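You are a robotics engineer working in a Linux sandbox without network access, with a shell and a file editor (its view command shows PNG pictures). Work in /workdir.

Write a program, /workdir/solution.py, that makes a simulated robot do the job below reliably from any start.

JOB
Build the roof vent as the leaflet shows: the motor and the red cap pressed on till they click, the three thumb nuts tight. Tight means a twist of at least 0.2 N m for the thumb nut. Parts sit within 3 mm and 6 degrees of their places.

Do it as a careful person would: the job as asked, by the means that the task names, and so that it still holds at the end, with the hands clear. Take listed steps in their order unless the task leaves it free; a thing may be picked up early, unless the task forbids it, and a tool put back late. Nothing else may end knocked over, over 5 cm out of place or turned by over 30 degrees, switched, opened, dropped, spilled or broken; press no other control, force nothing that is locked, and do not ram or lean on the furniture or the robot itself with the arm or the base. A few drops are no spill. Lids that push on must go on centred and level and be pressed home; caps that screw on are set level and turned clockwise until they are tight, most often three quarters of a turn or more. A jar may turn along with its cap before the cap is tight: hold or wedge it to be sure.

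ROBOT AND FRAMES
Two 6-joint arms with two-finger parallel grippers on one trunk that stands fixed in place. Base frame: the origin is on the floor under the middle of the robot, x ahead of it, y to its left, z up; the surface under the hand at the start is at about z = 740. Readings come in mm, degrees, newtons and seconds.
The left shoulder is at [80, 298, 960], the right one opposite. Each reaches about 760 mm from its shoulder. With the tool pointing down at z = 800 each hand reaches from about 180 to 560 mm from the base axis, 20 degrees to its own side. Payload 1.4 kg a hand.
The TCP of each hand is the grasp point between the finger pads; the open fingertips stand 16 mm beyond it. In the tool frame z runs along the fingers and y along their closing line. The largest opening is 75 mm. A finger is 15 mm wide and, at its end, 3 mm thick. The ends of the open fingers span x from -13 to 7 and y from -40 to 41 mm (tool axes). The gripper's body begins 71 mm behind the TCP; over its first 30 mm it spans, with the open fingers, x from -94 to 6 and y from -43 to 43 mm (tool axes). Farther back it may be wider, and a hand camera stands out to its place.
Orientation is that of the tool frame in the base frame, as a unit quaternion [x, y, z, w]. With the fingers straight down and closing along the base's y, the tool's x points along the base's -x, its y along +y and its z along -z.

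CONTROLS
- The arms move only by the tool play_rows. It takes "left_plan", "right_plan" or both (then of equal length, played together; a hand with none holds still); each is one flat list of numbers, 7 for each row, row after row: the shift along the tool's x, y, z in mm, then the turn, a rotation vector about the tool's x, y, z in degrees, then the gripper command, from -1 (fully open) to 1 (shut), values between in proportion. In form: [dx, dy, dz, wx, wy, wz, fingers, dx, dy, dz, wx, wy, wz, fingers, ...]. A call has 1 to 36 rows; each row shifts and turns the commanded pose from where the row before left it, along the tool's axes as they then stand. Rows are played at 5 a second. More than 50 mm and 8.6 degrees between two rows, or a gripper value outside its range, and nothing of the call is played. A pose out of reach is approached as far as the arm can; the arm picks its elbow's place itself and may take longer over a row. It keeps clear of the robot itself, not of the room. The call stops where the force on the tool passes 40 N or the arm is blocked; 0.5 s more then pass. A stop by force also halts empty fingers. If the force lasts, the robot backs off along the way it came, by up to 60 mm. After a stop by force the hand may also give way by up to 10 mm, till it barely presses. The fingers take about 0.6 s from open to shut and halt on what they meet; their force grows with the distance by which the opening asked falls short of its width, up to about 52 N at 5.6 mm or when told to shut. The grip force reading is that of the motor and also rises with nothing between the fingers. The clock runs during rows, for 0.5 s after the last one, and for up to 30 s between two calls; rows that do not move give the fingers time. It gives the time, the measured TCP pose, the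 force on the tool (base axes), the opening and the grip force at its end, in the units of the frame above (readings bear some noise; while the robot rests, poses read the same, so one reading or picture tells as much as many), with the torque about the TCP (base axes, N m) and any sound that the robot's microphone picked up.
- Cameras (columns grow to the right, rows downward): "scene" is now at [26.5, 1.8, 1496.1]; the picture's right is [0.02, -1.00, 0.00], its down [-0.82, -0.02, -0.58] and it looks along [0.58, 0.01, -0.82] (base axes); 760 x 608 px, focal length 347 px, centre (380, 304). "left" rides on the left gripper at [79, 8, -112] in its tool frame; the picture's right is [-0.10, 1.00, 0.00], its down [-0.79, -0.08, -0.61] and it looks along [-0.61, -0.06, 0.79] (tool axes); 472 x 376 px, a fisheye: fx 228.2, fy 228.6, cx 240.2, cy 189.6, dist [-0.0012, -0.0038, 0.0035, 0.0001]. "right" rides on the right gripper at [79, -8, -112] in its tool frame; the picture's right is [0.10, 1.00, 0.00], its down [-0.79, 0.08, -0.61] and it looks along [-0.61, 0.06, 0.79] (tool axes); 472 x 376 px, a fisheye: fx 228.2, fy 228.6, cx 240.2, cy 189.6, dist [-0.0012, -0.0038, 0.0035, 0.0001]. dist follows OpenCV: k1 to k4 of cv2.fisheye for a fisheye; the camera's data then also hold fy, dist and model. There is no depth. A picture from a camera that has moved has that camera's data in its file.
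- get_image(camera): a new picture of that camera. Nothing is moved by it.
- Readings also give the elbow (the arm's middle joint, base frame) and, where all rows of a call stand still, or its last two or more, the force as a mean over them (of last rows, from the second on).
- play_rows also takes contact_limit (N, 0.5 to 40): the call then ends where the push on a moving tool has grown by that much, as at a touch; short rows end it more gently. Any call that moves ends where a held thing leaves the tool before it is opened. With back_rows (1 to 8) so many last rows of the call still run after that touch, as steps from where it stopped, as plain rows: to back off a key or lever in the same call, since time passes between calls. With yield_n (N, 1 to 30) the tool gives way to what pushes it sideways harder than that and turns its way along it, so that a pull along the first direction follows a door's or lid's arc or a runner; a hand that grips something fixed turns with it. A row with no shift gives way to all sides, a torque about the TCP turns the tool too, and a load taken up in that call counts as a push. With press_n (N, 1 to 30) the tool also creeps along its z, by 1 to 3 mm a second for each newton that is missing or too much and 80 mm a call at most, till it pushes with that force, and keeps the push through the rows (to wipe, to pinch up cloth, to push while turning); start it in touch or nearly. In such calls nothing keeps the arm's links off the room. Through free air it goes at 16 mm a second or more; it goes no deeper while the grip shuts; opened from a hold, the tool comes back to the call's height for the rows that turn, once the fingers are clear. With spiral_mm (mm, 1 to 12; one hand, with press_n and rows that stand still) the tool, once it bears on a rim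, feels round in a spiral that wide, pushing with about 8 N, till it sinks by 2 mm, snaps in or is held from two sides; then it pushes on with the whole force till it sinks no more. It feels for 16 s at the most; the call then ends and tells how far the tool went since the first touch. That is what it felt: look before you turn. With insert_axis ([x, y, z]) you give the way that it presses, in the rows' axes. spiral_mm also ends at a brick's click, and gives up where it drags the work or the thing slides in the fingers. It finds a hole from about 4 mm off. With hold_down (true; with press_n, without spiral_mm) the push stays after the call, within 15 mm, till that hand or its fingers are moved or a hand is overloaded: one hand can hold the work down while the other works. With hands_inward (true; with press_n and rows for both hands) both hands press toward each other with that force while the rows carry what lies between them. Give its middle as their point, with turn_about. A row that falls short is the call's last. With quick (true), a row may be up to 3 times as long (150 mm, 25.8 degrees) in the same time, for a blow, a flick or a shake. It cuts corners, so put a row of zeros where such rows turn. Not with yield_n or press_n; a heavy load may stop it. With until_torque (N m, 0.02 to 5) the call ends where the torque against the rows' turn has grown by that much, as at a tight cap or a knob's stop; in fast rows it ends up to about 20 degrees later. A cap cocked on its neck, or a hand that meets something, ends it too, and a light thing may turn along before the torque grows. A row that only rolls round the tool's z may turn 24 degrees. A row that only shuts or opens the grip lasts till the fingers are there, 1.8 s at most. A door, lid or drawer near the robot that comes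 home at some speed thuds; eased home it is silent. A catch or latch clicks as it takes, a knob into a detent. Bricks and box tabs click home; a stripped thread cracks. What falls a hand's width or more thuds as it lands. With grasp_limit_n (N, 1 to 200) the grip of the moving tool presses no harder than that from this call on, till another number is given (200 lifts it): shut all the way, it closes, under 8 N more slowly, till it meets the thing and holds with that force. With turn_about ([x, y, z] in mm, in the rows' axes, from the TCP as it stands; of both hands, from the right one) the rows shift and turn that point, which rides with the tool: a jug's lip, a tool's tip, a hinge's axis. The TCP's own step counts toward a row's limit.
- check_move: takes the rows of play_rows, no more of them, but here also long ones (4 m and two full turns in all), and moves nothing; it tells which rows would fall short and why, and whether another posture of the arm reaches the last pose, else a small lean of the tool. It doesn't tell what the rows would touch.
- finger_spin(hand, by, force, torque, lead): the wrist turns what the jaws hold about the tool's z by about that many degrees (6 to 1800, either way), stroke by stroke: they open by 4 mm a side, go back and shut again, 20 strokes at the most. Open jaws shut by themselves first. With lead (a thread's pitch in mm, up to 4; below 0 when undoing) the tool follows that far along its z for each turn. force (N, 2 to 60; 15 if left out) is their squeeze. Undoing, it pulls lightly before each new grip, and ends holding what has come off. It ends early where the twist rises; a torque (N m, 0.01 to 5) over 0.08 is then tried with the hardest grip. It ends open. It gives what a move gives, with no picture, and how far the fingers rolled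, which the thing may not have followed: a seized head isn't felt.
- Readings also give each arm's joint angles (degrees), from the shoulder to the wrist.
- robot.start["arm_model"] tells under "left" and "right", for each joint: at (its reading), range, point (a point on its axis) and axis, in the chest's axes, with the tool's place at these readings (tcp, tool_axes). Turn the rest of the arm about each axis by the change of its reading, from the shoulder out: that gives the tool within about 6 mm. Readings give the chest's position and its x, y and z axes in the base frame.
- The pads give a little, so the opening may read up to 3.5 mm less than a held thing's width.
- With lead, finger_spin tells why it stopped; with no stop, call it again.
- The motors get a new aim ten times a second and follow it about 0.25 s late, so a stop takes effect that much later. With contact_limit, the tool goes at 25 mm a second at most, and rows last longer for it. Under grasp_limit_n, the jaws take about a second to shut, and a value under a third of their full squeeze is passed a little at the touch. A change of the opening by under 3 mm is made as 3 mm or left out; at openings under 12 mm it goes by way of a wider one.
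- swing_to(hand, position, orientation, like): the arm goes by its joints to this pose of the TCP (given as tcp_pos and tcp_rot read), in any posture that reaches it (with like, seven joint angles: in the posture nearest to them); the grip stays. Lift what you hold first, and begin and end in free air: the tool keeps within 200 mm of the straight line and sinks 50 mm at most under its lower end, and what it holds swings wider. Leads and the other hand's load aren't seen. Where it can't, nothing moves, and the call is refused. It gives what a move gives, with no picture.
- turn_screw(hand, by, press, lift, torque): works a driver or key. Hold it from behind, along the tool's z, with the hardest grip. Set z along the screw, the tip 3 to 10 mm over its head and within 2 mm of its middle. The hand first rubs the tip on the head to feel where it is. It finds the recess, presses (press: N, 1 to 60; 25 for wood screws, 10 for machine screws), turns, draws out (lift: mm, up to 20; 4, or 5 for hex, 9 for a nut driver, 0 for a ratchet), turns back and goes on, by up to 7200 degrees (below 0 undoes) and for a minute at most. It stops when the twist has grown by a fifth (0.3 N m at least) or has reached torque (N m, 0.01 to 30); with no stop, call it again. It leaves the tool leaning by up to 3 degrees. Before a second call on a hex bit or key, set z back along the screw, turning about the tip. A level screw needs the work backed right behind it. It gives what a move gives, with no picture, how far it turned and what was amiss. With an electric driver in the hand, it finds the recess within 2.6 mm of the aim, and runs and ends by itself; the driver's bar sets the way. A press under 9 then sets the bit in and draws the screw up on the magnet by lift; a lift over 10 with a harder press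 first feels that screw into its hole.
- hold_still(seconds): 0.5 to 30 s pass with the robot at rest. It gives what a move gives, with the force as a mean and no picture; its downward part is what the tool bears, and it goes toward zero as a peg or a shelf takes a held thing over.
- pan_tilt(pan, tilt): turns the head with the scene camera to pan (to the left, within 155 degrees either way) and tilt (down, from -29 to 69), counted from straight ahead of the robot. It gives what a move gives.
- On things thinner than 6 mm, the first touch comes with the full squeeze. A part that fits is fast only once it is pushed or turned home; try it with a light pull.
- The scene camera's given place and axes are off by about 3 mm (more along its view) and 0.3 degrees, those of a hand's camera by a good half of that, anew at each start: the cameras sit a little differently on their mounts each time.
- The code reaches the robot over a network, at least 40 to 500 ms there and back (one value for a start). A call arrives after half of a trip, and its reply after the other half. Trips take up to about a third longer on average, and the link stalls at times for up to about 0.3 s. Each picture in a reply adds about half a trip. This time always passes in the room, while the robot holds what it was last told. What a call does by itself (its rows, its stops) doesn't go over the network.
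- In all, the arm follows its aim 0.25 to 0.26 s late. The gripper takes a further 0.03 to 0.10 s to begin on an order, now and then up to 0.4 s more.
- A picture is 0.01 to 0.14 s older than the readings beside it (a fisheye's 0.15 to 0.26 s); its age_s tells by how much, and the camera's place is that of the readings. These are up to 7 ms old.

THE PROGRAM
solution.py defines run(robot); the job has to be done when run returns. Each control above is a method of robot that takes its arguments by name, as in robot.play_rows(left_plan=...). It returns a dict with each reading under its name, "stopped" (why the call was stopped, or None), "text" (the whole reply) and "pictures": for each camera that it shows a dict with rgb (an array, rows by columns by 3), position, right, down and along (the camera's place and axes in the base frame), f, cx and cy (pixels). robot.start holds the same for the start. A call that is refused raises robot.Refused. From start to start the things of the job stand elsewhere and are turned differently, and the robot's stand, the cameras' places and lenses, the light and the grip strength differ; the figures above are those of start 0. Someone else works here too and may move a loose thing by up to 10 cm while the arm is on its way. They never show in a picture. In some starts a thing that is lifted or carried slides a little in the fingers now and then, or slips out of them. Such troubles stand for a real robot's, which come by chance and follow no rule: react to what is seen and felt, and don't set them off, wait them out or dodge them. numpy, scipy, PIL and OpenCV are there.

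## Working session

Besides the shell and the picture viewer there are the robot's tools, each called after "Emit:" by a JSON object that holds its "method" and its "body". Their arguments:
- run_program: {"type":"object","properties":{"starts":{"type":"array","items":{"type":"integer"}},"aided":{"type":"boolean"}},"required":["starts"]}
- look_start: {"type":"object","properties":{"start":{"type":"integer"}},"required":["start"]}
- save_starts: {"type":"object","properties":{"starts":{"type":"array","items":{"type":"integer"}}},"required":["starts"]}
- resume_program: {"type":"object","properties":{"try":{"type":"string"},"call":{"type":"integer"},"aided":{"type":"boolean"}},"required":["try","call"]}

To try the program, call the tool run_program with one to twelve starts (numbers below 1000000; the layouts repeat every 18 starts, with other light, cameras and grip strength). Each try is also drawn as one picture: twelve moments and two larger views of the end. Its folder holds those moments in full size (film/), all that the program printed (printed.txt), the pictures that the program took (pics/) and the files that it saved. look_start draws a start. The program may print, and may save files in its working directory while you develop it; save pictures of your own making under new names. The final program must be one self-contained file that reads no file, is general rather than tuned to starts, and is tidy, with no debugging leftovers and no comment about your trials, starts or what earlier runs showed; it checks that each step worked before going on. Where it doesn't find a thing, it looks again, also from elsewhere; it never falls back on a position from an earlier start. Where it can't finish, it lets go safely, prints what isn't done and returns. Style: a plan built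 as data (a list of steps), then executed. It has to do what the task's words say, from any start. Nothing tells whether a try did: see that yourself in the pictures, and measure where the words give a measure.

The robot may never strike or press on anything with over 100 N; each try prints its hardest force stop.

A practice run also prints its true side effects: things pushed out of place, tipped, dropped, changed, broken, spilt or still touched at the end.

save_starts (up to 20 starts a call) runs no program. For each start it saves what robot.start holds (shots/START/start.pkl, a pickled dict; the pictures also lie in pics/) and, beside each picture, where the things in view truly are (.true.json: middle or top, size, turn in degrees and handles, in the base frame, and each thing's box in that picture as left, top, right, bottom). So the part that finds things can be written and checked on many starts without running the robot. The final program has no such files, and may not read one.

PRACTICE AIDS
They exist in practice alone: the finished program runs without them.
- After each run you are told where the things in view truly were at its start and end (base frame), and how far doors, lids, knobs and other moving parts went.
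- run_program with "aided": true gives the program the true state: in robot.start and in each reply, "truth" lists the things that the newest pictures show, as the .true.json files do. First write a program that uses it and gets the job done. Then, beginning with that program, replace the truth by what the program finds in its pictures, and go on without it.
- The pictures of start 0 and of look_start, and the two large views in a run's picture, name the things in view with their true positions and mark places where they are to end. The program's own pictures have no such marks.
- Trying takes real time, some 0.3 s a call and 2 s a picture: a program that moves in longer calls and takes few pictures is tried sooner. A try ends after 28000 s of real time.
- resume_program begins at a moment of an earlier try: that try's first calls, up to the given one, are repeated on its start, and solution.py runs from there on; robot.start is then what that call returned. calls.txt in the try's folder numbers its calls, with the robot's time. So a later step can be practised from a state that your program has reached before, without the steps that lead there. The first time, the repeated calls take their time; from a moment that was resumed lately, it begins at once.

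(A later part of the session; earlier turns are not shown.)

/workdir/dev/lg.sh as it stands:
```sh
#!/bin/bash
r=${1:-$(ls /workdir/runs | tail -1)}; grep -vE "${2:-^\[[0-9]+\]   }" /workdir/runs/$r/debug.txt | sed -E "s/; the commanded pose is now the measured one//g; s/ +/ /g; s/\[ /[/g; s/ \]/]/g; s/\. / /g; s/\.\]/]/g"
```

```bash
cd /workdir && dev/lg.sh 028_start127 'XXXX' | awk '/^\[292\]/{exit} 1' | grep -E "move l|!!|STEP|REFUSED" | cut -c1-140 | tail -60; echo; dev/lg.sh 028_start131 'XXXX' | awk '/STEP nut 0/{p=1} /^\[284\]/{exit} p' | cut -c1-220
```

```text
[66] move l to [577 -1 827] err [0.3 -0.4 2.6] eq [-0 -0.3 0.1 -0.1 -0.1 -0] F [0 0 1] gap 26.9
[69] move l to [571 2 865] err [0.7 -0.4 4.6] eq [-0 -0.3 -0.3 0.3 0 0] F [3 -1 0] gap 42.0
[71] STEP cap
[72] move l to [441 315 907] err [0.3 1.4 3.3] eq [-0.1 -0.5 0.1 -0.1 0.2 -0.1] F [0 0 0] gap 75.0
[74] move l to [456 315 800] err [0.7 -0.9 -0.2] eq [0.2 0.2 -0.1 -0.2 0 -0.1] F [0 0 -1] gap 75.0
[76] move l to [467 314 773] err [1.9 0.6 1.8] eq [-0.1 -0.1 -0.2 0.1 -0.2 -0.2] F [0 1 1] gap 44.0
[80] move l to [466 315 794] err [0.6 0.1 1] eq [-0 -0.1 -0.1 0.1 0 0.1] F [0 0 -1] gap 17.9
[81] move l to [577 -1 873] err [-1.1 -0.6 -0.8] eq [-0.1 0 -0 0.2 -0.6 0.1] F [-1 0 0] gap 17.9
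[85] move l to [577 -1 861] err [-0.6 -0.5 -1.7] eq [0 0.2 -0.3 0.4 -0 0.2] F [2 -1 -1] gap 17.9
[92] move l to [576 -1 841] err [1 -0.8 3.1] eq [0 -0.2 -0.1 -0.1 -0 -0] F [-2 2 2] gap 17.9
[93] !! play_rows None ['heard: snap']
[95] move l to [570 2 879] err [-1.1 -0 -0] eq [0.1 -0.1 0.2 0.1 0 -0] F [-1 0 -1] gap 29.7
[97] STEP screen
[98] move l to [644 442 900] err [0.3 0.3 0.6] eq [-0.1 -0.1 0.1 -0.2 -0.2 -0.1] F [1 1 0] gap 74.8
[100] move l to [656 447 813] err [0.3 -1.6 -0.5] eq [0.1 -0 0.2 -0.2 -0.2 -0] F [0 0 -1] gap 74.8
[102] move l to [666 451 785] err [-0.5 -0.5 0.6] eq [-0 -0.3 0.5 -0.3 -0.2 0.1] F [-2 0 0] gap 29.1
[107] move l to [665 452 808] err [-0.5 -0.4 -0.1] eq [0 0 -0.1 0.3 -0 0] F [4 1 0] gap 3.1
[108] move l to [611 50 866] err [-1.6 1.9 -3.1] eq [-0.1 -0 0.5 0 0.1 -0.3] F [0 0 0] gap 3.1
[112] move l to [610 48 854] err [-1.7 -0.6 -3.4] eq [0.1 0.3 -0.1 0.3 -0.3 -0.2] F [-1 1 0] gap 3.1
[122] move l to [611 48 836] err [0.4 0.3 3.7] eq [-0 -0.4 0.1 0.1 0 0.2] F [-1 2 2] gap 3.1
[125] move l to [604 53 875] err [1.4 -0.5 2.4] eq [-0 -0.1 -0.2 -0.1 -0 -0] F [2 -1 1] gap 15.1
[127] STEP sleeve 0
[128] move l to [499 168 930] err [1.2 0.9 2.5] eq [-0.1 -0.2 -0.1 -0.2 -0 -0.1] F [0 0 1] gap 75.0
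[130] move l to [240 450 1000] err [0.7 -0.3 0.5] eq [0.1 -0.2 0 -0.2 -0.1 0.1] F [0 1 0] gap 75.0
[136] move l to [498 169 930] err [0.8 -1.7 -0.7] eq [-0.1 0.3 -0.2 -0.2 -0.6 0] F [1 0 0] gap 75.0
[138] move l to [240 450 1000] err [1.7 -1.1 1.2] eq [0.2 -0.2 -0.1 -0.1 -0.3 0.3] F [1 0 1] gap 75.0
[143] move l to [498 169 930] err [-0 -4.5 -1.2] eq [0.2 0.4 -0.2 -0.2 -0.7 0.3] F [1 0 -2] gap 75.0
[145] move l to [508 165 826] err [0.5 -1.5 0.5] eq [0.1 0 -0.2 0.2 -0 0.2] F [0 0 -1] gap 75.0
[147] move l to [521 161 799] err [2.4 -1.9 0.8] eq [0.1 0.3 -0.5 -0.2 -0.1 0.2] F [0 0 -1] gap 38.9
[151] move l to [523 161 823] err [0.5 -0.3 1.2] eq [0 -0.1 -0.1 0.1 0 0] F [-1 0 0] gap 12.3
[152] move l to [658 -4 920] err [1.3 0.7 1] eq [-0.1 0.2 -0.6 0.5 -0.1 0.1] F [0 0 -1] gap 12.3
[156] move l to [659 -4 909] err [1.7 1.1 -1.1] eq [-0.2 0.4 -0.6 0.3 -0 0.1] F [0 0 0] gap 12.3
[166] move l to [658 -5 847] err [0.2 -0.1 36] eq [0 -3.2 -2 5 0.1 -0] F [-5 2 15] gap 12.0
[168] move l to [651 -2 920] err [2.5 -1.7 3.7] eq [0 0.4 -1.2 0.4 0 -0] F [2 -1 0] gap 25.2
[170] STEP sleeve 1
[171] move l to [500 215 901] err [0.1 -1.3 0.2] eq [0.3 -0 0.1 -0.2 0.2 -0.2] F [0 0 0] gap 75.0
[173] move l to [514 213 826] err [-1 -1.5 -1.5] eq [0.2 0.1 0.2 -0.2 0.1 -0] F [1 0 0] gap 75.0
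[175] move l to [523 211 799] err [1 -1 1.1] eq [0.1 -0.1 -0.1 -0.2 -0 -0] F [-1 0 0] gap 38.9
[180] move l to [523 211 821] err [1.5 -0.7 1] eq [0 0.1 -0.4 0.2 -0.1 -0.1] F [0 0 -1] gap 12.9
[181] move l to [542 63 919] err [1.2 -0.4 -1.8] eq [0.1 0.4 -0.3 -0.1 0.4 0.1] F [0 0 0] gap 12.9
[185] move l to [542 64 907] err [1.8 -1.2 2.8] eq [0.2 0.1 -0.7 0.2 0.4 0.1] F [2 0 1] gap 12.9
[193] move l to [542 63 847] err [0.1 0.9 8.3] eq [-0 -0.9 -0.2 0.8 0.3 0.1] F [-3 3 1] gap 12.9
[195] move l to [538 71 891] err [1.4 -1.3 1.6] eq [0.2 0.3 -0.8 0.5 0.2 -0.2] F [2 -1 0] gap 25.8
[197] STEP sleeve 2
[198] move l to [500 263 900] err [-0.1 -2.7 1.6] eq [0.4 -0.2 -0.1 0.3 0.2 0.2] F [-1 0 0] gap 74.8
[200] move l to [515 262 826] err [-2.3 -1.4 -1.1] eq [0.1 -0.1 0.5 -0.2 -0.1 0.2] F [-2 -1 -1] gap 74.8
[202] move l to [525 261 799] err [0 -2.7 1.4] eq [0.3 -0.2 0.1 -0.2 -0 0.2] F [-1 1 0] gap 39.8
[206] move l to [526 261 823] err [2 0.1 2.5] eq [-0 -0.1 -0.4 0.2 0 -0] F [1 0 0] gap 13.2
[208] move l to [543 -70 921] err [-0.5 0.2 -3.6] eq [-0 0.5 -0.4 0.5 -0.2 0.1] F [-4 2 -1] gap 12.9
[226] move l to [542 -71 848] err [-0.6 0 3.9] eq [0.1 -0.2 -0.5 1 0.5 0.2] F [1 0 1] gap 12.9
[228] move l to [535 -68 887] err [3.4 -1.2 2.3] eq [-0.1 0.6 -1.4 0.6 -0.1 -0.1] F [0 -1 0] gap 24.9
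[230] STEP dome
[241] move l to [240 450 1000] err [-1.5 -2.5 1.1] eq [0.3 -0.9 0.6 -0.1 0.2 0.3] F [0 0 -1] gap 24.9
[243] move l to [546 153 920] err [1.4 -0.3 1.1] eq [0.1 0 -0.3 -0.2 0.2 0.2] F [1 0 0] gap 75.0
[274] STEP nut 0
[275] move l to [438 172 926] err [-1 -2.4 0.9] eq [0.4 -0.1 -0.3 0.5 0.1 0.1] F [0 0 0] gap 75.0
[277] move l to [452 168 802] err [-3.4 -0.5 -1.1] eq [0.2 -0.3 0.3 0.6 0.1 0.1] F [-1 0 0] gap 75.0
[279] move l to [462 165 775] err [0.6 -1.7 2.2] eq [0.2 -0.3 0 -0.2 0 -0] F [0 1 -1] gap 52.9
[286] move l to [461 164 798] err [-1.7 0.5 -0.9] eq [0 -0.1 0.2 0.2 0.1 -0] F [1 1 0] gap 25.2
[288] move l to [654 -2 898] err [-0.5 0.5 -4.7] eq [-0 0.9 -1.2 1.1 -0.1 0] F [-1 2 -1] gap 25.2

[248] STEP nut 0
[248] SNAP nut0 t 470.6
[248] stroke l 27 [(-3, 53, 1), (-51, 53, 1)]
[248] grips l 33 [(-22, 53, 1), (-19, 53, 1)]
[249] move l to [418 156 925] err [1.7 -0.3 1.8] eq [-0.2 0 -0.2 -0.3 -0.3 -0.2] F [-2 0 0] gap 74.6
[250] M65 l[0 0.3 0.2][0.2 -0.1 -0] nut 0[-0.1 0 -0][-0 -0 0] 0.83/12 parts board[1.2 0.2 0][0 0 0.1] 0.98/41 vent 0.98/132 g2
[250] stroke l 27 [(-3, 53, 1), (-51, 53, 1)]
[250] grips l 33 [(-22, 53, 1), (-19, 53, 1)]
[251] move l to [434 151 802] err [-1.6 0.7 -2.5] eq [-0.1 0.3 0.2 -0.1 -0.2 -0] F [-2 1 1] gap 74.6
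[252] M66 l[0.2 -0.4 0.2][-0.1 -0 -0] nut 0[-0.3 -0.5 -0.3][0.1 -0.1 -0] 0.65/23 parts board[-0.3 -0.3 0][0 0 -0.2] 0.87/92 vent 0.66/122 g2
[253] move l to [442 147 775] err [2.5 -0.6 1.6] eq [-0.1 -0 -0.4 0.1 -0.1 -0.1] F [-1 2 1] gap 52.7
[254] M67 l[0.2 0.4 0][0 -0 0.1] nut 0[-0.3 -0.4 -0.5][0.2 -0.2 0] 0.74/27 parts board[-0.2 -0.2 0][0 0 -0.3] 0.77/74 vent 0.29/85 g2
[255] pulse [0 0.52 0 0.51 -0.45 0] [0.02 0.17 -0.08 0.82 -0.32 0.08]
[255] trim True 1 [0.9 -0.1 1.9] [0 0.7 -0.2]
[256] jaws (0, 40, 7) gap 25.7 grip 33.4 F [-1 0 0]
[257] move l to [442 147 798] err [0.7 0.1 -0.4] eq [-0.1 0.1 -0.4 0.6 -0 0] F [-1 0 0] gap 25.7
[258] move r to [240 -450 1000] err [-0.2 -1.1 -0.3] eq [-0.2 0.2 -0.1 0.1 -0.1 -0.4] F [0 0 0] gap 44.0
[259] move l to [662 -4 899] err [0.2 1.7 -3.6] eq [-0.2 0.9 -1.4 1.2 -0.2 0.1] F [-3 0 0] gap 25.7
[260] move r to [541 -129 944] err [-0.2 -1.5 0] eq [-0.1 -0.2 0.4 -0.2 0.1 -0.2] F [1 0 0] gap 75.0
[262] M68 l[0.6 -0.4 0.1][0.2 -0.3 -0.1] r[-0.4 0.6 0.6][0 -0 0.1] nut 0[-0.2 -0.2 0.9][0 -0 -0] 0.46/46 vent 0.95/173 g2
[262] sight foot [1.2 0.6 133.1] ax [0.01 -0] F [-3 2 -1] gap 25.7 TRUE [658 0 141] y-58 t1 f134
[262] present foot [1.2 0.6 133.1] ax [0.01 -0] F [-3 2 -1] gap 25.7 
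[263] pulse [0 1.03 0 -0.29 -0.29 0.08] [0.03 0.89 -0.03 -0.32 -0.27 0.09]
[264] pulse [0 0.18 0 0 0 -0.23] [-0 0.58 -0.31 -0 -0.01 -0.2]
[265] pulse [0 0 0 0 0 -0.13] [-0.02 0.03 -0.67 0.21 0 -0.02]
[266] pulse [0 0 0 0.53 0 0.1] [0.01 0.22 -2.09 1.6 -0 0.03]
[267] pulse [0 0.7 0 0.49 0 0] [-0.01 1.85 -1.1 1.14 -0.01 0.01]
[268] pulse [0 -0.55 0 0 0 0] [-0.05 -1 -0.35 0.13 0.02 0.03]
[269] pulse [0 0.52 0 0.27 0 0.4] [-0.04 1.47 -3.89 1.94 -0.01 0.45]
[270] pulse [0 0 1.5 0 -0.14 0] [0.01 0.16 0.02 0.89 -0.11 -0.08]
[270] trim False 8 [1.8 -0.7 8.2] [0.4 2.1 -0]
[272] M69 l[0.4 -0.4 0.5][-0.1 -0.2 -0] r[-0.2 0.1 0.3][-0 0 -0] nut 0[0.1 -0.2 0.7][-0 -0 0] 0.61/46 vent 0.96/173 g1
[272] sight foot [2.9 -1.6 130] ax [0.03 -0.01] F [-4 2 -2] gap 25.3 TRUE [658 -2 139] y-65 t1 f131
[273] pulse [0 0.23 0.73 0 0 -0.12] [0.04 0.78 -1.23 1.07 0.02 -0.19]
[274] pulse [0 0 0.52 0 0 -0.18] [0 0.98 -3.18 1.65 0.02 -0.13]
[275] pulse [0 0.37 0.99 0 0 -0.11] [0.05 4.58 -6.49 4.63 0.08 -0.2]
[276] pulse [0 -0.7 0 0 0.17 0.3] [-0.06 -0.09 -1.32 0.46 0.21 0.34]
[277] pulse [0 0 0 0.23 0 0.55] [-0.03 0.06 -0.69 0.38 -0.01 0.49]
[278] pulse [0 0 0.53 0 0 0.38] [-0.01 0.04 -0.41 0.63 0 0.19]
[279] pulse [0 0.39 0 0 0 0.31] [-0.08 -0.12 -1.3 0.12 -0.08 0.39]
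[280] !! play_rows None ['left hand out of reach, approached as far as the arm can: row 1 (row 1: the arm is stretched; short by 47.0 mm and 6.0 degrees)']
[280] RECOVER nut 0 Trouble('the left arm was stopped (out of reach)') ['carry_out', 'install', 'enter', 'align', 'trim', 'pulse', 'play']
[280] SNAP rec280 t 527.6
[282] move l to [661 -3 900] err [-1.7 1.4 -2.4] eq [-0 -0 0.2 0.4 0.1 -0] F [0 0 -1] gap 25.3
[283] move r to [541 -129 944] err [-0.3 -1 0.4] eq [-0 -0.3 0.3 -0.2 0.2 -0.1] F [1 0 0] gap 75.0
[285] M70 l[1 1 -0.1][0.2 -0.2 0] r[0 0 0.2][-0 -0 0] nut 0[0.5 0 -0.1][-0 -0 0] 0.51/47 vent 0.97/172 g2
[285] sight foot [-1.3 2.9 133.8] ax [0.01 -0.01] F [0 -1 0] gap 25.3 TRUE [654 3 143] y-65 t4 f134
[285] present foot [-1.3 2.9 133.8] ax [0.01 -0.01] F [0 -1 0] gap 25.3 
[286] move l to [661 -3 888] err [-2 2.5 -2.2] eq [-0.1 -0.4 0.9 0.1 0.1 -0.1] F [4 -1 0] gap 25.3
[287] pulse [0 0.28 0 -1.01 -0.4 0] [-0.09 0.02 0.68 -1.23 -0.46 -0.08]
[288] pulse [0 0 0 -0.4 -0.26 0] [-0.02 -0.04 0.8 -0.28 -0.11 -0]
[289] pulse [0 -0.31 0 -0.8 -0.21 0] [-0.18 -1.41 0.66 -0.84 -0.51 -0.01]
[290] pulse [0 0.8 0 -0.52 -0.39 -0.24] [-0 0.56 -0.02 0.1 -0.49 -0.31]
[291] pulse [0 0.26 0 -0.62 0 -0.27] [-0.02 -0.03 0.09 -0.53 -0.01 -0.38]
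[291] trim True 5 [-0.2 0.5 2.3] [-0.7 -0.4 -1.3]
[293] M71 l[-0.4 -1.1 -0.2][-0.2 0.1 -0.1] r[0 0 0.1][-0 -0 -0] nut 0[-0.8 -0.1 0][-0 -0 0] 0.51/45 vent 0.94/172 g2
[293] sight foot [0 -1.2 124.5] ax [-0.01 0.02] F [0 -1 0] gap 25.3 TRUE [654 -2 134] y-67 t6 f124
[294] pulse [0 0.23 0 0 0 -0.77] [0.03 0.08 0.2 0.01 0.1 -0.93]
[294] trim True 1 [-0.7 0.3 0.4] [-0 -0.3 -0.5]
[296] M72 l[0.3 -0.2 1.1][-0 -0.2 -0] r[-0 0 0.1][-0 0 -0] nut 0[0.9 0.2 0.2][0 -0 -0] 0.54/48 vent 0.92/173 g2
[296] sight foot [-0.3 0.3 122.4] ax [-0.01 0] F [3 -1 0] gap 25.3 TRUE [654 0 131] y-67 t5 f122
[296] align foot [-0.3 0.3 122.4] ax [-0.01 0] F [3 -1 0] gap 25.3 
[297] dip[6.6] foot [-1.8 -0.1 119.3] ax [-0 -0] F [1 0 0] gap 25.3 
[298] wiggle[] foot [-2.6 1 114.4] ax [0.01 -0.01] F [-2 0 4] gap 25.3 
[300] M73 l[1.1 -1.4 0.8][0 -0.2 0.3] r[-0 -0.1 0][-0 0 -0] nut 0[0.2 0.1 0.1][-0 -0 0] 0.56/48 vent 0.98/167 g3
[300] sight foot [-1.3 -0.2 115] ax [0 -0.01] F [-2 0 4] gap 25.3 TRUE [653 1 125] y-67 t5 f116
[300] stroke l 27 [(-3, 53, 1), (-51, 53, 1)]
[301] thread foot [0.1 3.1 113.1] ax [0 -0.01] F [-8 2 0] gap 25.3 
[302] jaws (38.5,) gap 38.3 grip 0.1 F [-4 1 0]
[304] M74 l[0.1 -0.7 -0.2][0 -0.1 -0.1] r[0 0 0.1][-0 -0 -0] nut 0[0.1 0.4 -1.9][-0.9 -0.7 0] 0.61/49 vent 0.97/176 g2
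[304] INSPECT nut 0 True [0.4 114.4] seat 110.3 TRUE [656 0 123] y-94 t0 f116
[304] stroke l 27 [(-3, 53, 1), (-51, 53, 1)]
[305] move r to [240 -450 999] err [-0.7 0.3 -0.2] eq [-0.1 -0 0.1 0.1 -0.1 0.1] F [1 0 0] gap 75.0
[307] M75 l[-0.5 -1.1 -0.2][0.1 -0 -0.1] nut 0[0 0 0][0 0 0] 0.00/0 vent 0.00/0 
[308] STROKE None gap 25.9 grip 42.1 T 0.07 F [-8 2 0] z 134.9 nut 114.4 TRUE [656 0 123] y-142 t0 f116 t 573.2
[310] M76 l[-0.2 -0.4 -0][0.1 -0 -0.1] nut 0[0 0 0][0 0 0] 0.00/0 vent 0.00/0 
[311] STROKE None gap 25.3 grip 32.6 T 0.06 F [-6 1 0] z 134.5 nut 114.3 TRUE [656 0 123] y172 t0 f116 t 580.6
[313] M77 l[0.8 0.8 0.4][-0.1 -0.1 0.1] nut 0[0 0 0][0 0 0] 0.00/0 vent 0.00/0 
[314] pulse [0 0.68 0 0.4 0 -0.32] [0.05 0.76 0.01 0.28 -0.01 -0.27]
[314] trim True 1 [-0.2 -0.9 -0.6] [0.2 -0 -0.3]
[315] STROKE None gap 25.8 grip 41.9 T 0.06 F [-4 2 1] z 132.6 nut 114.2 TRUE [656 0 123] y124 t0 f115 t 589.2
[317] M78 l[-0.4 -0.8 -0.3][0.1 -0 -0.1] nut 0[0 0 0][0 0 0] 0.00/0 vent 0.00/0 
[318] STROKE None gap 25.6 grip 33.0 T 0.05 F [-5 2 0] z 134.8 nut 114.0 TRUE [656 0 123] y78 t0 f115 t 596.2
[320] M79 l[0.1 1 -1.1][0 0.1 0.1] nut 0[0 0 0][0 0 0] 0.00/0 vent 0.00/0 
[321] pulse [0 0 0.84 0 0 0.17] [0.11 -0 0.21 0.12 0.02 0.24]
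[322] pulse [0 0 0.61 0 0.38 0] [0.06 -0.02 1.07 0.08 0.39 0.04]
[323] pulse [0 0 0 -0.92 0.37 0] [0.01 -0.02 -0.53 -0.42 0.42 0.01]
[323] trim True 3 [0.2 -0.2 2.5] [0 -0.6 0.5]
[324] STROKE None gap 25.3 grip 36.3 T 0.06 F [-8 3 -1] z 135.7 nut 113.9 TRUE [656 0 123] y28 t0 f115 t 605.7
[326] M80 l[0.5 0.3 0.4][-0.1 -0.1 0.1] nut 0[0 0 0][0 0 0] 0.00/0 vent 0.00/0 
[327] pulse [0 0 0.77 0 0 0] [0.1 -0.12 2.23 -0.06 0.01 0.02]
[328] pulse [0 0 -0.79 -0.97 0.57 0] [0.11 0.03 -0.44 -1.45 0.61 -0.01]
[328] trim True 2 [-0.7 -1.2 -1.5] [-0.1 -0.7 0.2]
[329] STROKE None gap 25.9 grip 41.8 T 0.1 F [-7 2 0] z 131.2 nut 113.8 TRUE [656 0 123] y-19 t0 f115 t 614.8
[331] M81 l[-0.5 -1 0.1][0.1 -0 -0.2] nut 0[0 0 0][0 0 0] 0.00/0 vent 0.00/0 
[332] pulse [-0.26 0 0.28 0 0 0.64] [-0.34 -0.1 1.85 -0.37 -0.02 0.7]
[333] pulse [0 0 -1.08 -0.37 0 0.55] [-0.01 -0.01 -0.05 -0.84 -0.06 0.5]
[334] pulse [0 0 -0.83 0 -0.15 -0.34] [0.09 0.02 -1.28 0.02 -0.02 -0.28]
[334] trim False 3 [1.6 -1.4 2.7] [-1.1 -0.7 0.4]
[335] STROKE None gap 25.2 grip 32.5 T 0.05 F [-7 2 0] z 134.4 nut 113.6 TRUE [656 0 122] y-66 t0 f115 t 624.2
[337] M82 l[0.7 1.2 -0.3][-0.1 0 0.2] nut 0[0 0 0][0 0 0] 0.00/0 vent 0.00/0 
[338] STROKE None gap 25.8 grip 41.6 T 0.11 F [-7 2 -1] z 133.7 nut 113.5 TRUE [656 0 122] y-114 t0 f115 t 630.9
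[340] M83 l[0.3 0.1 -0.1][-0.2 0 0.1] nut 0[0 0 0][0 0 0] 0.00/0 vent 0.00/0 
[341] STROKE None gap 25.4 grip 31.5 T 0.1 F [-9 2 0] z 133.8 nut 113.4 TRUE [656 0 122] y-159 t0 f115 t 637.4
[343] M84 l[0.5 0.6 0.2][-0.1 -0 0.1] nut 0[0 0 0][0 0 0] 0.00/0 vent 0.00/0 
[344] STROKE None gap 25.7 grip 42.6 T 0.09 F [-8 2 0] z 134.4 nut 113.2 TRUE [656 0 122] y153 t0 f115 t 644.0
[346] M85 l[0.1 0.7 -1][-0 0.1 0.1] nut 0[0 0 0][0 0 0] 0.00/0 vent 0.00/0 
[347] STROKE None gap 25.7 grip 33.5 T 0.07 F [-8 2 0] z 133.8 nut 113.1 TRUE [656 0 122] y106 t0 f114 t 651.1
[349] M86 l[0.8 0.9 0.5][-0.1 -0.1 0.1] nut 0[0 0 0][0 0 0] 0.00/0 vent 0.00/0 
[350] STROKE None gap 25.3 grip 37.3 T 0.09 F [-5 1 0] z 134.6 nut 113.0 TRUE [656 0 122] y57 t0 f114 t 658.3
[352] M87 l[0.2 0.4 -0.2][-0.1 0.1 0] nut 0[0 0 0][0 0 0] 0.00/0 vent 0.00/0 
[353] pulse [0 0 0.57 0 0 0] [0.05 -0.12 2.05 -0.25 0 -0.01]
[354] pulse [0 0 -0.98 -0.42 0.29 0] [-0.04 0.03 -1.73 -0.55 0.41 -0.01]
[355] pulse [0 0 0.62 0.24 -0.25 0] [0.03 0.04 0.28 0.12 -0.18 0.01]
[355] trim True 3 [1.1 -0.8 2.4] [-0.3 -0.6 0.2]
[356] STROKE None gap 25.8 grip 43.3 T 0.08 F [-7 2 0] z 133.9 nut 112.8 TRUE [656 0 122] y9 t0 f114 t 668.3
[358] M88 l[0.2 0.3 -0.1][-0.1 0 0.1] nut 0[0 0 0][0 0 0] 0.00/0 vent 0.00/0 
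[359] STROKE None gap 25.3 grip 32.0 T 0.07 F [-5 2 -1] z 133.2 nut 112.7 TRUE [656 0 121] y-38 t0 f114 t 674.9
[361] M89 l[0.4 0.7 -0.1][-0.1 0 0.1] nut 0[0 0 0][0 0 0] 0.00/0 vent 0.00/0 
[362] STROKE None gap 25.7 grip 42.8 T 0.07 F [-8 2 0] z 131.4 nut 112.6 TRUE [656 0 121] y-86 t0 f114 t 682.4
[364] M90 l[0.4 0.7 -0.1][-0.1 0 0.1] nut 0[0 0 0][0 0 0] 0.00/0 vent 0.00/0 
< truncated lines 183-476 >
...grip 31.8 T 0.1 F [-2 -1 0] z 128.9 nut 109.1 TRUE [540 67 117] y-56 t0 f110 t 1373.0
[682] M166 l[-0.3 0.2 -0.1][0.1 -0 0.1] nut 1[0 0 -1.3][0 0 0] 0.92/24 vent 0.97/92 
[683] pulse [0 0.5 0 -1.5 -0.47 0.1] [-0.2 0.03 0.4 -2.12 -0.78 0]
[684] pulse [0 0.29 0 0 -0.44 -0.16] [-0.02 -0.03 0.8 -0.09 -0.69 -0.22]
[685] pulse [0 0 0 -0.99 0 -0.58] [-0.01 -0.19 0.53 -1.19 -0.03 -0.89]
[685] trim True 3 [-1.5 1 -1.4] [-1.6 -0.4 -1.8]
[686] STROKE stopped in row 17 (l gap 25.8 grip 34.5 T -0.17 F [1 2 4] z 127.9 nut 109.0 TRUE [540 67 117] y-93 t0 f110 t 1386.8
[689] M167 l[-0.5 0.1 0.1][0.1 0 0] nut 1[0 0 -1.4][0 0 0] 0.88/26 vent 0.96/75 
[690] STROKE stopped in row 6 (le gap 25.4 grip 32.4 T -0.12 F [-2 1 0] z 130.5 nut 108.9 TRUE [540 67 117] y-93 t0 f110 t 1394.6
[693] M168 l[0 0.3 0.2][0.2 -0 0.1] nut 1[0 0 -0.7][0 0 0] 0.58/33 vent 0.97/171 
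[694] move l to [543 72 895] err [-0.6 0.1 0.1] eq [0.1 -0.1 0 0.2 0.2 0] F [-1 1 0] gap 38.4
[694] STEP nut 2
[694] SNAP nut2 t 1401.7
[694] stroke l 65 [(11, 50, 1), (-85, 50, 1)]
[694] grips l 34 [(-11, 50, 1), (-29, 50, 1)]
[695] move l to [369 239 923] err [-0.1 1 3] eq [-0.2 -0.6 -0.2 0.5 -0.1 -0] F [0 0 1] gap 75.0
[696] M169 l[0.1 0.5 0.4][0.2 -0.1 0] nut 2[-0.6 -0.5 -0.1][0 -0 0] 0.50/18 parts board[2.3 -0.6 0][0 0 0.5] 0.37/94 vent 0.92/115 g2
[696] RECOVER nut 2 Lost('the thumb nut is not where it was') ['carry_out', 'install', 'fetch', 'spot']
[696] SNAP rec696 t 1407.7
[697] move l to [240 450 1000] err [-0.9 -1.2 -1.4] eq [0.2 -0.4 0.7 -0.4 0.2 0.2] F [-1 -1 -1] gap 75.0
[699] SURVEY parts board [432 227 740] -61 0.65
[701] SURVEY nut 2 [394 235 752] -4 0.87
[701] stroke l 65 [(11, 50, 1), (-85, 50, 1)]
[701] grips l 34 [(-11, 50, 1), (-29, 50, 1)]
[702] move l to [367 241 924] err [-0.2 -1.7 1.8] eq [0.2 -0.5 0.2 -0.2 -0.2 0.3] F [0 -1 0] gap 75.0
[703] M170 l[-0.2 -0.7 0.1][0 -0 -0.3] nut 2[0.2 0.2 0][-0 -0 0] 0.89/18 parts board[1.1 -1.8 0][0 0 -0.2] 0.97/95 vent 0.91/117 g2
[703] stroke l 65 [(11, 50, 1), (-85, 50, 1)]
[703] grips l 34 [(-11, 50, 1), (-29, 50, 1)]
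[704] move l to [383 236 802] err [-3.3 0.3 -1.3] eq [0.1 -0.1 0.7 -0.3 0.2 0.1] F [-1 0 0] gap 75.0
[705] M171 l[0.9 0.2 0.7][-0 -0.1 0.1] nut 2[0.1 -0.8 -0.3][0.2 -0.1 0] 0.63/35 parts board[0.4 -0.5 0][0 0 -0.2] 0.95/160 vent 0.87/83 g2
[706] move l to [392 234 774] err [-1.2 1 0.2] eq [-0.1 -0.2 0.3 -0.2 0.1 0] F [0 0 0] gap 53.0
[707] M172 l[0.3 0.2 0.1][0.1 -0 0] nut 2[0.2 -0.5 -0.3][0.2 -0.1 0] 0.92/25 parts board[0.7 -0.2 0][0 0 -0.2] 0.89/149 vent 0.00/20 g2
[708] pulse [0 1.16 0 -1.5 -0.41 0] [-0.15 1.51 -0.02 -0.9 -0.39 -0.01]
[709] pulse [0 0 0 -1 -0.36 0] [0.08 0.09 -0.01 -0.89 0.02 -0]
[709] trim True 2 [-0.6 0.8 -0.4] [-0.2 -0.2 -0]
[710] jaws (0, 40, 7) gap 25.4 grip 33.1 F [0 1 0]
[711] move l to [392 234 796] err [-0 0.5 0.1] eq [-0.1 -0.1 -0.1 0.3 -0 0] F [-1 0 -2] gap 25.4
[712] move l to [545 -69 896] err [-3.4 1.4 -5] eq [0.1 0.2 0.2 0.7 0.1 0.1] F [0 0 0] gap 25.4
[713] move r to [405 -171 944] err [0.1 0.4 1.2] eq [-0.1 -0.1 -0 -0.1 -0.3 0.4] F [-1 0 1] gap 75.0
[715] M173 l[-0.6 -0.1 -1][0.1 0.1 -0.2] r[0.2 -0.1 0.2][-0.1 -0.1 0] nut 2[0 0.2 0.6][0 -0 -0] 0.46/39 vent 0.94/161 g1
[715] sight foot [-4.2 1.7 129.8] ax [0.02 -0.01] F [1 0 0] gap 25.4 TRUE [536 -65 138] y-79 t2 f130
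[715] present foot [-4.2 1.7 129.8] ax [0.02 -0.01] F [1 0 0] gap 25.4 
[716] pulse [0 1.04 0 -1.5 0.35 0] [0.03 1.61 -0.01 -1.52 0.42 -0]
[717] pulse [0 -0.31 0 -0.3 0 -0.17] [-0.1 -0.18 0.02 -0.18 -0.01 -0]
[718] pulse [0 -0.2 0 0 0 0.52] [-0.05 0.01 -0.05 0.05 0 0.78]
[718] trim True 3 [-0.1 0.7 -1.5] [0.2 1 1]
[720] M174 l[-0.8 -0.7 -0.3][0 0.1 -0.1] r[-0.1 0.1 0.1][0 -0 -0] nut 2[-0.9 -0 0.7][0 -0 -0] 0.61/38 vent 0.95/166 g1
[720] sight foot [0.4 -0.8 120.2] ax [0.02 -0] F [0 0 -1] gap 25.4 TRUE [540 -67 129] y-78 t1 f121
[722] M175 l[-0 -0 0][0 -0 -0] r[-0.1 0 0][-0 0 -0] nut 2[-0.1 0.1 0.2][0 -0 -0] 0.62/37 vent 0.93/166 g1
[722] sight foot [0.6 -0.8 120.1] ax [0.02 -0] F [0 0 -1] gap 25.4 TRUE [540 -67 129] y-78 t1 f121
[722] align foot [0.6 -0.8 120.1] ax [0.02 -0] F [0 0 -1] gap 25.4 
[723] dip[4.3] foot [0.1 -0.7 115.9] ax [0.02 -0.01] F [0 0 0] gap 25.4 
[724] wiggle[] foot [0.2 0.1 113] ax [0.03 -0.01] F [-3 3 5] gap 25.4 
[726] M176 l[0.4 -0.9 2.4][0.1 -0.1 0.1] r[-0.1 0.1 0.1][0 -0 0] nut 2[0.3 -0.4 -0.1][-0 -0 0] 0.61/38 vent 0.97/162 g3
[726] sight foot [0.2 -0.9 115.2] ax [0.02 -0.01] F [-3 3 5] gap 25.4 TRUE [541 -66 123] y-77 t0 f116
[726] stroke l 65 [(11, 50, 1), (-85, 50, 1)]
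[727] thread foot [1.3 1.7 113.6] ax [0.01 -0.03] F [-7 3 -1] gap 25.4 
[728] jaws (38.5,) gap 38.4 grip 0.1 F [0 1 0]
[730] M177 l[-1.3 -1.3 0.2][-0.2 0.2 -0.1] r[0 -0 0.1][-0 -0 -0] nut 2[-0.7 0.3 -1.2][-1.1 -0.2 0.1] 0.79/47 vent 0.97/121 g2
[730] INSPECT nut 2 True [0.8 115.1] seat 110.3 TRUE [541 -66 123] y-133 t0 f116
[730] stroke l 65 [(11, 50, 1), (-85, 50, 1)]
[731] move r to [240 -450 1000] err [0.3 -0.6 -0.2] eq [-0 0.3 -0.2 0.1 0 -0.2] F [0 0 0] gap 75.0
[733] M178 l[0.6 0.3 0.3][-0.1 0 0] nut 2[0 0 -0.3][0 0 0] 0.82/34 vent 0.98/126 
[734] STROKE None gap 25.6 grip 33.2 T 0.1 F [-7 2 1] z 135.3 nut 114.8 TRUE [541 -66 123] y133 t0 f115 t 1487.6
[736] M179 l[0.4 0.7 -0.2][-0.1 0.1 0.1] nut 2[0 0 0.1][0 0 0] 0.71/34 vent 1.00/127 
[737] STROKE None gap 25.9 grip 41.8 T 0.08 F [-8 2 0] z 135.7 nut 114.6 TRUE [541 -66 123] y38 t0 f115 t 1497.4
[739] M180 l[0.6 1.3 -1][-0 0.1 0.1] nut 2[0 0 0.2][0 0 0] 0.80/35 vent 0.98/125 
[740] STROKE None gap 25.8 grip 43.1 T 0.1 F [-6 2 0] z 135.6 nut 114.6 TRUE [541 -66 122] y-58 t0 f115 t 1507.3
[742] M181 l[0.5 0.3 0.4][-0.1 0.1 -0] nut 2[0 0 0.2][0 0 0] 0.77/35 vent 0.98/131 
[743] STROKE None gap 25.4 grip 32.2 T 0.06 F [-6 2 0] z 134.1 nut 114.5 TRUE [541 -66 122] y-156 t0 f115 t 1517.7
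[745] M182 l[0.3 0.2 -0][-0.1 0.1 -0] nut 2[0 0 -0.1][0 0 0] 0.79/34 vent 1.00/131 
[746] STROKE None gap 25.3 grip 36.9 T 0.06 F [-4 2 0] z 134.0 nut 114.1 TRUE [541 -66 122] y109 t0 f114 t 1527.9
[748] M183 l[-0.1 0.1 -0.7][-0 0.1 -0] nut 2[0 0 -0.2][0 0 0] 0.74/34 vent 0.99/123 
[749] pulse [0 0.48 0 0 0 0.38] [-0.03 0.36 0.04 0.12 0.01 0.69]
[749] trim True 1 [-0.8 0.4 0.9] [-0.4 0.1 0.3]
[750] STROKE None gap 25.4 grip 32.0 T 0.05 F [-4 2 0] z 133.4 nut 113.7 TRUE [541 -66 122] y17 t0 f114 t 1538.1
[752] M184 l[-0.9 0.5 -2.5][0.1 0.4 -0] nut 2[0 0 -0.2][0 0 0] 0.71/34 vent 1.00/129 
[753] pulse [-0.42 0 0 0 -1.5 -0.08] [-0.3 -0.16 0.11 -0.06 -1.52 -0.1]
[754] pulse [-0.51 0 0 0.18 -1.5 0] [-0.46 0 0.38 -0.03 -1.45 0.02]
[754] trim True 2 [-1.1 0.3 -0.9] [-1.8 1.8 -0.9]
[755] STROKE None gap 25.4 grip 31.2 T 0.06 F [-7 3 -1] z 131.1 nut 113.2 TRUE [541 -66 121] y-72 t0 f114 t 1549.9
[757] M185 l[0.9 -0.3 2][-0.3 -0.3 0.1] nut 2[0 0 0][0 0 0] 0.63/35 vent 1.00/120 
[758] pulse [0 0 0.79 0 -0.19 0.54] [-0.03 -0 1.47 -0.02 -0.02 0.79]
[759] pulse [0.29 0 0 -1.12 1.08 -0.17] [0.37 -0.02 0.01 -1.28 1.27 -0.02]
[759] trim True 2 [0.2 -0.8 0.3] [-0.3 -1.3 0.9]
[760] STROKE None gap 25.7 grip 33.3 T 0.07 F [-5 2 0] z 131.8 nut 112.9 TRUE [541 -66 121] y-167 t0 f114 t 1561.7
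[762] M186 l[0.4 -0.2 0.2][-0.2 0 -0] nut 2[0 0 0.3][0 0 0] 0.85/34 vent 1.00/126 
[763] STROKE None gap 25.9 grip 43.2 T 0.09 F [-7 2 0] z 136.2 nut 113.0 TRUE [541 -66 121] y97 t0 f113 t 1572.0
[765] M187 l[-0.3 -0 -0.3][-0 0.1 -0.1] nut 2[0 0 -0.4][0 0 0] 0.62/34 vent 1.00/124 
[766] pulse [0 0.41 0 0 0 0.1] [0.01 0.62 -0 0.08 -0.02 0.41]
[766] trim True 1 [-1 0 -2.3] [-0.1 0.3 0]
[767] STROKE None gap 25.8 grip 43.3 T 0.05 F [-7 1 0] z 129.1 nut 112.4 TRUE [541 -66 121] y1 t0 f113 t 1582.1
[769] M188 l[0.1 -0 -0.1][-0.1 0.1 -0] nut 2[0 0 -0.1][0 0 0] 0.68/34 vent 1.00/129 
[770] pulse [-0.5 0 0 0.25 -1.5 0] [-0.32 -0.03 -0.01 0.31 -1.57 0.08]
[770] trim True 1 [-1.6 -1.4 0.9] [-1.1 1.1 -0.6]
[771] STROKE None gap 25.4 grip 32.3 T 0.04 F [-7 4 -1] z 131.0 nut 112.1 TRUE [541 -66 120] y-97 t0 f113 t 1593.2
[773] M189 l[-0.3 0.7 -1.6][0 0.3 0] nut 2[0 0 -0][0 0 0] 0.74/34 vent 1.00/128 
[774] pulse [0 0.61 0 -0.69 0 -0.5] [0.09 0.47 -0.05 -0.24 0.04 -0.29]
[774] trim True 1 [-1.9 -0.4 1] [0.1 0.2 -0.4]
[775] STROKE None gap 25.3 grip 36.7 T 0.04 F [-6 2 -1] z 131.9 nut 111.8 TRUE [541 -66 120] y169 t0 f113 t 1603.6
[777] M190 l[0.2 -0.6 1.1][-0.2 -0.1 -0.1] nut 2[0 0 -0.1][0 0 0] 0.71/34 vent 1.00/126 
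[778] pulse [-0.35 0.47 0 0 -0.67 0.68] [-0.16 0.18 -0.11 0.26 -0.59 0.98]
[779] pulse [-0.21 0.32 0 0 0 0.64] [-0.03 0.44 -0.01 0.2 0.01 0.78]
[779] trim True 2 [-2.4 -0.5 -1.5] [-1.3 0.6 0.7]
[780] STROKE None gap 25.6 grip 32.4 T 0.07 F [-7 2 0] z 129.4 nut 111.4 TRUE [541 -66 120] y75 t0 f112 t 1614.9
[782] M191 l[0.4 0.3 -0.8][-0.1 0.1 0] nut 2[0 0 0.1][0 0 0] 0.50/34 vent 1.00/130 
[783] STROKE None gap 25.7 grip 42.2 T 0.06 F [-6 2 0] z 133.8 nut 111.3 TRUE [541 -66 120] y-19 t0 f112 t 1624.5
[785] M192 l[0.4 0.5 0.1][-0.1 0.1 0] nut 2[0 0 -0][0 0 0] 0.59/34 vent 0.99/129 
[786] pulse [0 0.33 0 0 0 0.68] [0.06 0.6 -0.12 0.08 0.01 0.61]
[786] trim True 1 [-1.2 0.1 -2.2] [-0.2 0.3 0.3]
[787] STROKE None gap 25.9 grip 42.4 T 0.08 F [-5 2 0] z 127.7 nut 111.0 TRUE [541 -66 119] y-115 t0 f112 t 1636.0
[789] M193 l[-0.1 0.2 -0][-0 0.1 -0] nut 2[0 0 -0.2][0 0 0] 0.71/34 vent 1.00/131 
[790] STROKE None gap 25.7 grip 33.2 T 0.06 F [-8 3 1] z 131.3 nut 110.5 TRUE [541 -66 119] y148 t0 f112 t 1645.9
[792] M194 l[0.1 0.1 -0][-0.1 0.1 -0] nut 2[0 0 -0][0 0 0] 0.82/33 vent 1.00/132 
[793] STROKE None gap 25.3 grip 37.2 T 0.06 F [-8 2 0] z 131.2 nut 110.3 TRUE [541 -66 119] y51 t0 f111 t 1655.1
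[795] M195 l[-0.1 -0.2 -0.3][-0.1 0.1 -0.1] nut 2[0 0 -0.1][0 0 0] 0.79/33 vent 0.99/131 
[796] pulse [0 0.48 0 -0.73 0 -0.36] [0.06 -0.05 0.53 -1.24 0.04 -0.33]
[797] pulse [-0.46 0 0 0.39 -1.5 0] [-0.5 -0.06 0.42 0 -1.64 0.01]
[797] trim True 2 [-0.3 0.3 -0.6] [-1.2 0.7 -0.8]
[798] STROKE None gap 25.3 grip 36.1 T 0.06 F [-7 2 0] z 128.0 nut 110.2 TRUE [541 -66 119] y-42 t0 f111 t 1666.5
[800] M196 l[-0.3 -0.5 -0][-0.1 0.1 -0.1] nut 2[0 0 -0.3][0 0 0] 0.72/32 vent 0.99/131 
[801] pulse [-0.39 0 0.34 0 -1.11 0.47] [-0.4 -0.1 0.62 -0.08 -1.1 0.57]
[801] trim True 1 [-0.9 0.9 -0.2] [-1.1 0.8 0.2]
[802] STROKE None gap 25.4 grip 31.9 T 0.09 F [-7 1 0] z 128.1 nut 110.0 TRUE [541 -66 118] y-133 t0 f111 t 1676.7
[804] M197 l[0.3 0.3 -0.2][-0.1 0.1 0] nut 2[0 0 -0.5][0 0 0] 0.91/32 vent 0.99/129 
[805] pulse [0 0.72 0 -0.78 0 -0.4] [0.01 0.94 0.05 -0.43 0.03 -0.28]
[806] pulse [0.26 0 0 -0.76 1.3 0] [0.28 -0.01 0.01 -0.83 1.43 -0.01]
[806] trim True 2 [0.3 -0 -0] [0.6 -1.1 0.4]
[807] STROKE None gap 25.7 grip 42.5 T 0.02 F [-5 1 0] z 128.6 nut 109.8 TRUE [541 -66 118] y132 t0 f110 t 1688.7
[809] M198 l[-0 -0.1 0.3][-0.1 0 0] nut 2[0 0 -0.7][0 0 0] 0.83/30 vent 1.00/131 
[810] pulse [-0.42 0 0 0 -1.5 0] [-0.32 -0.15 0.12 -0.03 -1.45 -0.02]
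[811] pulse [-0.46 0 0 0 -1.5 -0.14] [-0.57 0.06 -0.05 -0.05 -1.58 0.01]
[811] trim True 2 [0.3 0.3 0.8] [-2.1 1.6 -0.7]
[812] STROKE None gap 25.9 grip 41.3 T 0.07 F [-6 2 0] z 128.6 nut 109.6 TRUE [541 -66 118] y37 t0 f110 t 1700.0
[814] M199 l[0 0 -0.2][-0.1 0.1 -0] nut 2[0 0 -1.1][0 0 0] 0.86/28 vent 1.00/132 
[815] pulse [-0.13 0.65 0 -0.75 -0.12 0.03] [-0.14 0.38 -0 -0.68 -0.08 0.21]
[815] trim True 1 [0.1 -0 2.7] [-0.8 -0.2 0.3]
[816] STROKE None gap 25.8 grip 43.0 T 0.09 F [-6 2 0] z 130.6 nut 109.2 TRUE [541 -66 117] y-59 t0 f110 t 1710.2
[818] M200 l[-0.2 -0.1 -0.1][-0.1 0.1 -0.1] nut 2[0 0 -1.2][0 0 0] 0.81/27 vent 0.98/133 
[819] pulse [-0.14 0.66 0 -0.88 -0.15 0.05] [-0.01 0.46 0.28 -1.1 -0.06 0.09]
[819] trim True 1 [-0.8 -0.8 0.7] [-0.6 -0.3 -0.1]
[820] STROKE None gap 25.7 grip 34.2 T 0.12 F [-5 3 0] z 128.9 nut 109.1 TRUE [541 -66 117] y-107 t0 f110 t 1722.2
[822] M201 l[0.1 0.3 -0.1][-0 0.1 0] nut 2[0 0 -1.3][0 0 0] 0.79/28 vent 1.00/131 
[823] pulse [-0.14 0.62 0 -0.64 -0.11 0.03] [-0.12 0.89 0 -0.7 -0 -0]
[823] trim True 1 [-0.3 0.3 -2.7] [-0.2 0 0.1]
[824] STROKE None gap 25.9 grip 34.4 T 0.19 F [-5 1 1] z 126.3 nut 109.0 TRUE [541 -66 117] y-109 t0 f110 t 1732.8
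[826] M202 l[0.4 0.4 0.1][-0.1 0 0.1] nut 2[0 0 -1.4][0 0 0] 0.84/25 vent 0.99/132 
[827] pulse [0 0.62 0 -0.77 0 -0.46] [-0.06 0.36 0.63 -1.19 0.02 -0.4]
[827] trim True 1 [-0.6 0.6 -0.6] [-0.3 -0.2 -0.1]
[828] STROKE None gap 25.7 grip 53.8 T 0.43 F [-6 2 0] z 127.6 nut 108.9 TRUE [541 -66 117] y-117 t0 f110 t 1743.5
[830] M203 l[0.1 0.1 -0.3][-0.1 0.1 -0] nut 2[0 0 -1.4][0 0 0] 0.92/25 vent 0.99/136 
[831] pulse [-0.19 0.59 0 -1.06 -0.14 0.03] [-0.07 -0.07 1.65 -1.67 -0 0.38]
[832] pulse [0 0 0 -0.98 0.36 -0.16] [0.09 -0.01 0.29 -0.8 0.32 -0.18]
[832] trim True 2 [-2 0.6 -2] [-0.7 -0.6 0.3]
[833] STROKE None gap 25.6 grip 53.8 T 0.31 F [-1 -1 2] z 127.4 nut 108.9 TRUE [541 -66 117] y-119 t0 f110 t 1755.4
[835] M204 l[0.4 -0.2 0.2][-0.2 0 -0] nut 2[0 0 -1.3][0 0 0] 0.84/25 vent 0.99/136 
[836] pulse [-0.2 0.61 0 -1.07 -0.15 0.05] [-0.26 0.18 0.43 -0.85 -0.29 0.18]
[836] trim True 1 [-1.3 1.5 1.2] [-0.7 0.1 0.1]
[837] STROKE None gap 25.4 grip 54.5 T 0.48 F [-6 2 0] z 129.3 nut 109.0 TRUE [541 -66 117] y-120 t0 f110 t 1765.6
[839] M205 l[0 0.8 -0.7][-0 0.2 -0] nut 2[0 0 -1.2][0 0 0] 0.75/28 vent 0.98/130 
[840] pulse [0 0.76 0 -1.01 0 0] [-0.04 0.47 0.36 -1.12 -0.04 -0.02]
[840] trim True 1 [-0.5 0.6 0.9] [-0.5 -0.2 -0]
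[841] STROKE stopped in row 3 (le gap 25.4 grip 54.5 T 0.11 F [-3 3 0] z 129.6 nut 109.1 TRUE [541 -66 117] y-120 t0 f110 t 1772.6
[844] M206 l[-0.4 -0.2 0.2][-0 0.1 -0] nut 2[0 0 -1.4][0 0 0] 0.96/25 vent 0.99/134 
[845] STROKE None gap 25.6 grip 54.9 T 0.53 F [-6 1 0] z 129.0 nut 108.9 TRUE [541 -66 117] y-121 t0 f110 t 1780.2
[847] M207 l[0.1 -0 -0.3][-0.1 0.1 -0.1] nut 2[0 0 -1.3][0 0 0] 0.96/25 vent 1.00/132 
[848] STROKE None gap 25.4 grip 54.5 T 0.45 F [-5 0 0] z 128.7 nut 109.0 TRUE [541 -66 117] y-122 t0 f110 t 1790.2
[850] M208 l[-0.1 -0.3 -0.3][-0.1 0.1 -0.1] nut 2[0 0 -1.4][0 0 0] 0.92/25 vent 0.99/131 
[851] STROKE stopped in row 5 (le gap 25.4 grip 55.1 T -0.14 F [-4 4 0] z 130.9 nut 108.9 TRUE [541 -66 117] y-122 t0 f110 t 1796.6
[854] M209 l[0.4 0.5 0.2][-0.1 0.1 0] nut 2[0 0 -1.3][0 0 0] 0.70/27 vent 0.98/134 
[855] STROKE None gap 25.4 grip 55.1 T 0.64 F [-8 2 0] z 129.3 nut 109.0 TRUE [541 -66 117] y-123 t0 f110 t 1805.6
[857] M210 l[-0 -0.1 -0.2][-0.1 0.1 -0.1] nut 2[0 0 -1][0 0 0] 0.69/29 vent 1.00/130 
[858] STROKE stopped in row 5 (le gap 25.4 grip 54.9 T -0.1 F [-3 3 0] z 132.4 nut 109.3 TRUE [541 -66 117] y-123 t0 f110 t 1811.9
[861] M211 l[0 0.2 0.2][-0.1 0.1 0] nut 2[0 0 -1.3][0 0 0] 0.85/27 vent 0.99/136 
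[862] STROKE stopped in row 5 (le gap 25.6 grip 55.2 T -0.15 F [-3 5 0] z 129.4 nut 109.0 TRUE [541 -66 117] y-123 t0 f110 t 1816.9
[865] M212 l[-0.6 -0.3 0.1][-0.2 0.3 0.2] nut 2[0 0 -1.7][0 0 0] 0.92/25 vent 0.00/0 
[866] move l to [546 -61 896] err [2.2 0.3 5.8] eq [-0.1 -0.8 0.7 -1 0.2 -0] F [-1 0 0] gap 38.5
[867] jaws (50.5,) gap 50.5 grip 0.1 F [2 0 0]
[868] move l to [240 451 1000] err [-0.6 0.3 -1.2] eq [-0 -0.1 0.4 -0.3 0.1 -0] F [-1 0 -1] gap 50.5
[869] jaws (75,) gap 75.0 grip 0.0 F [0 1 0]
[869] END robot t 1832.0 real 3327 cpu 215
```

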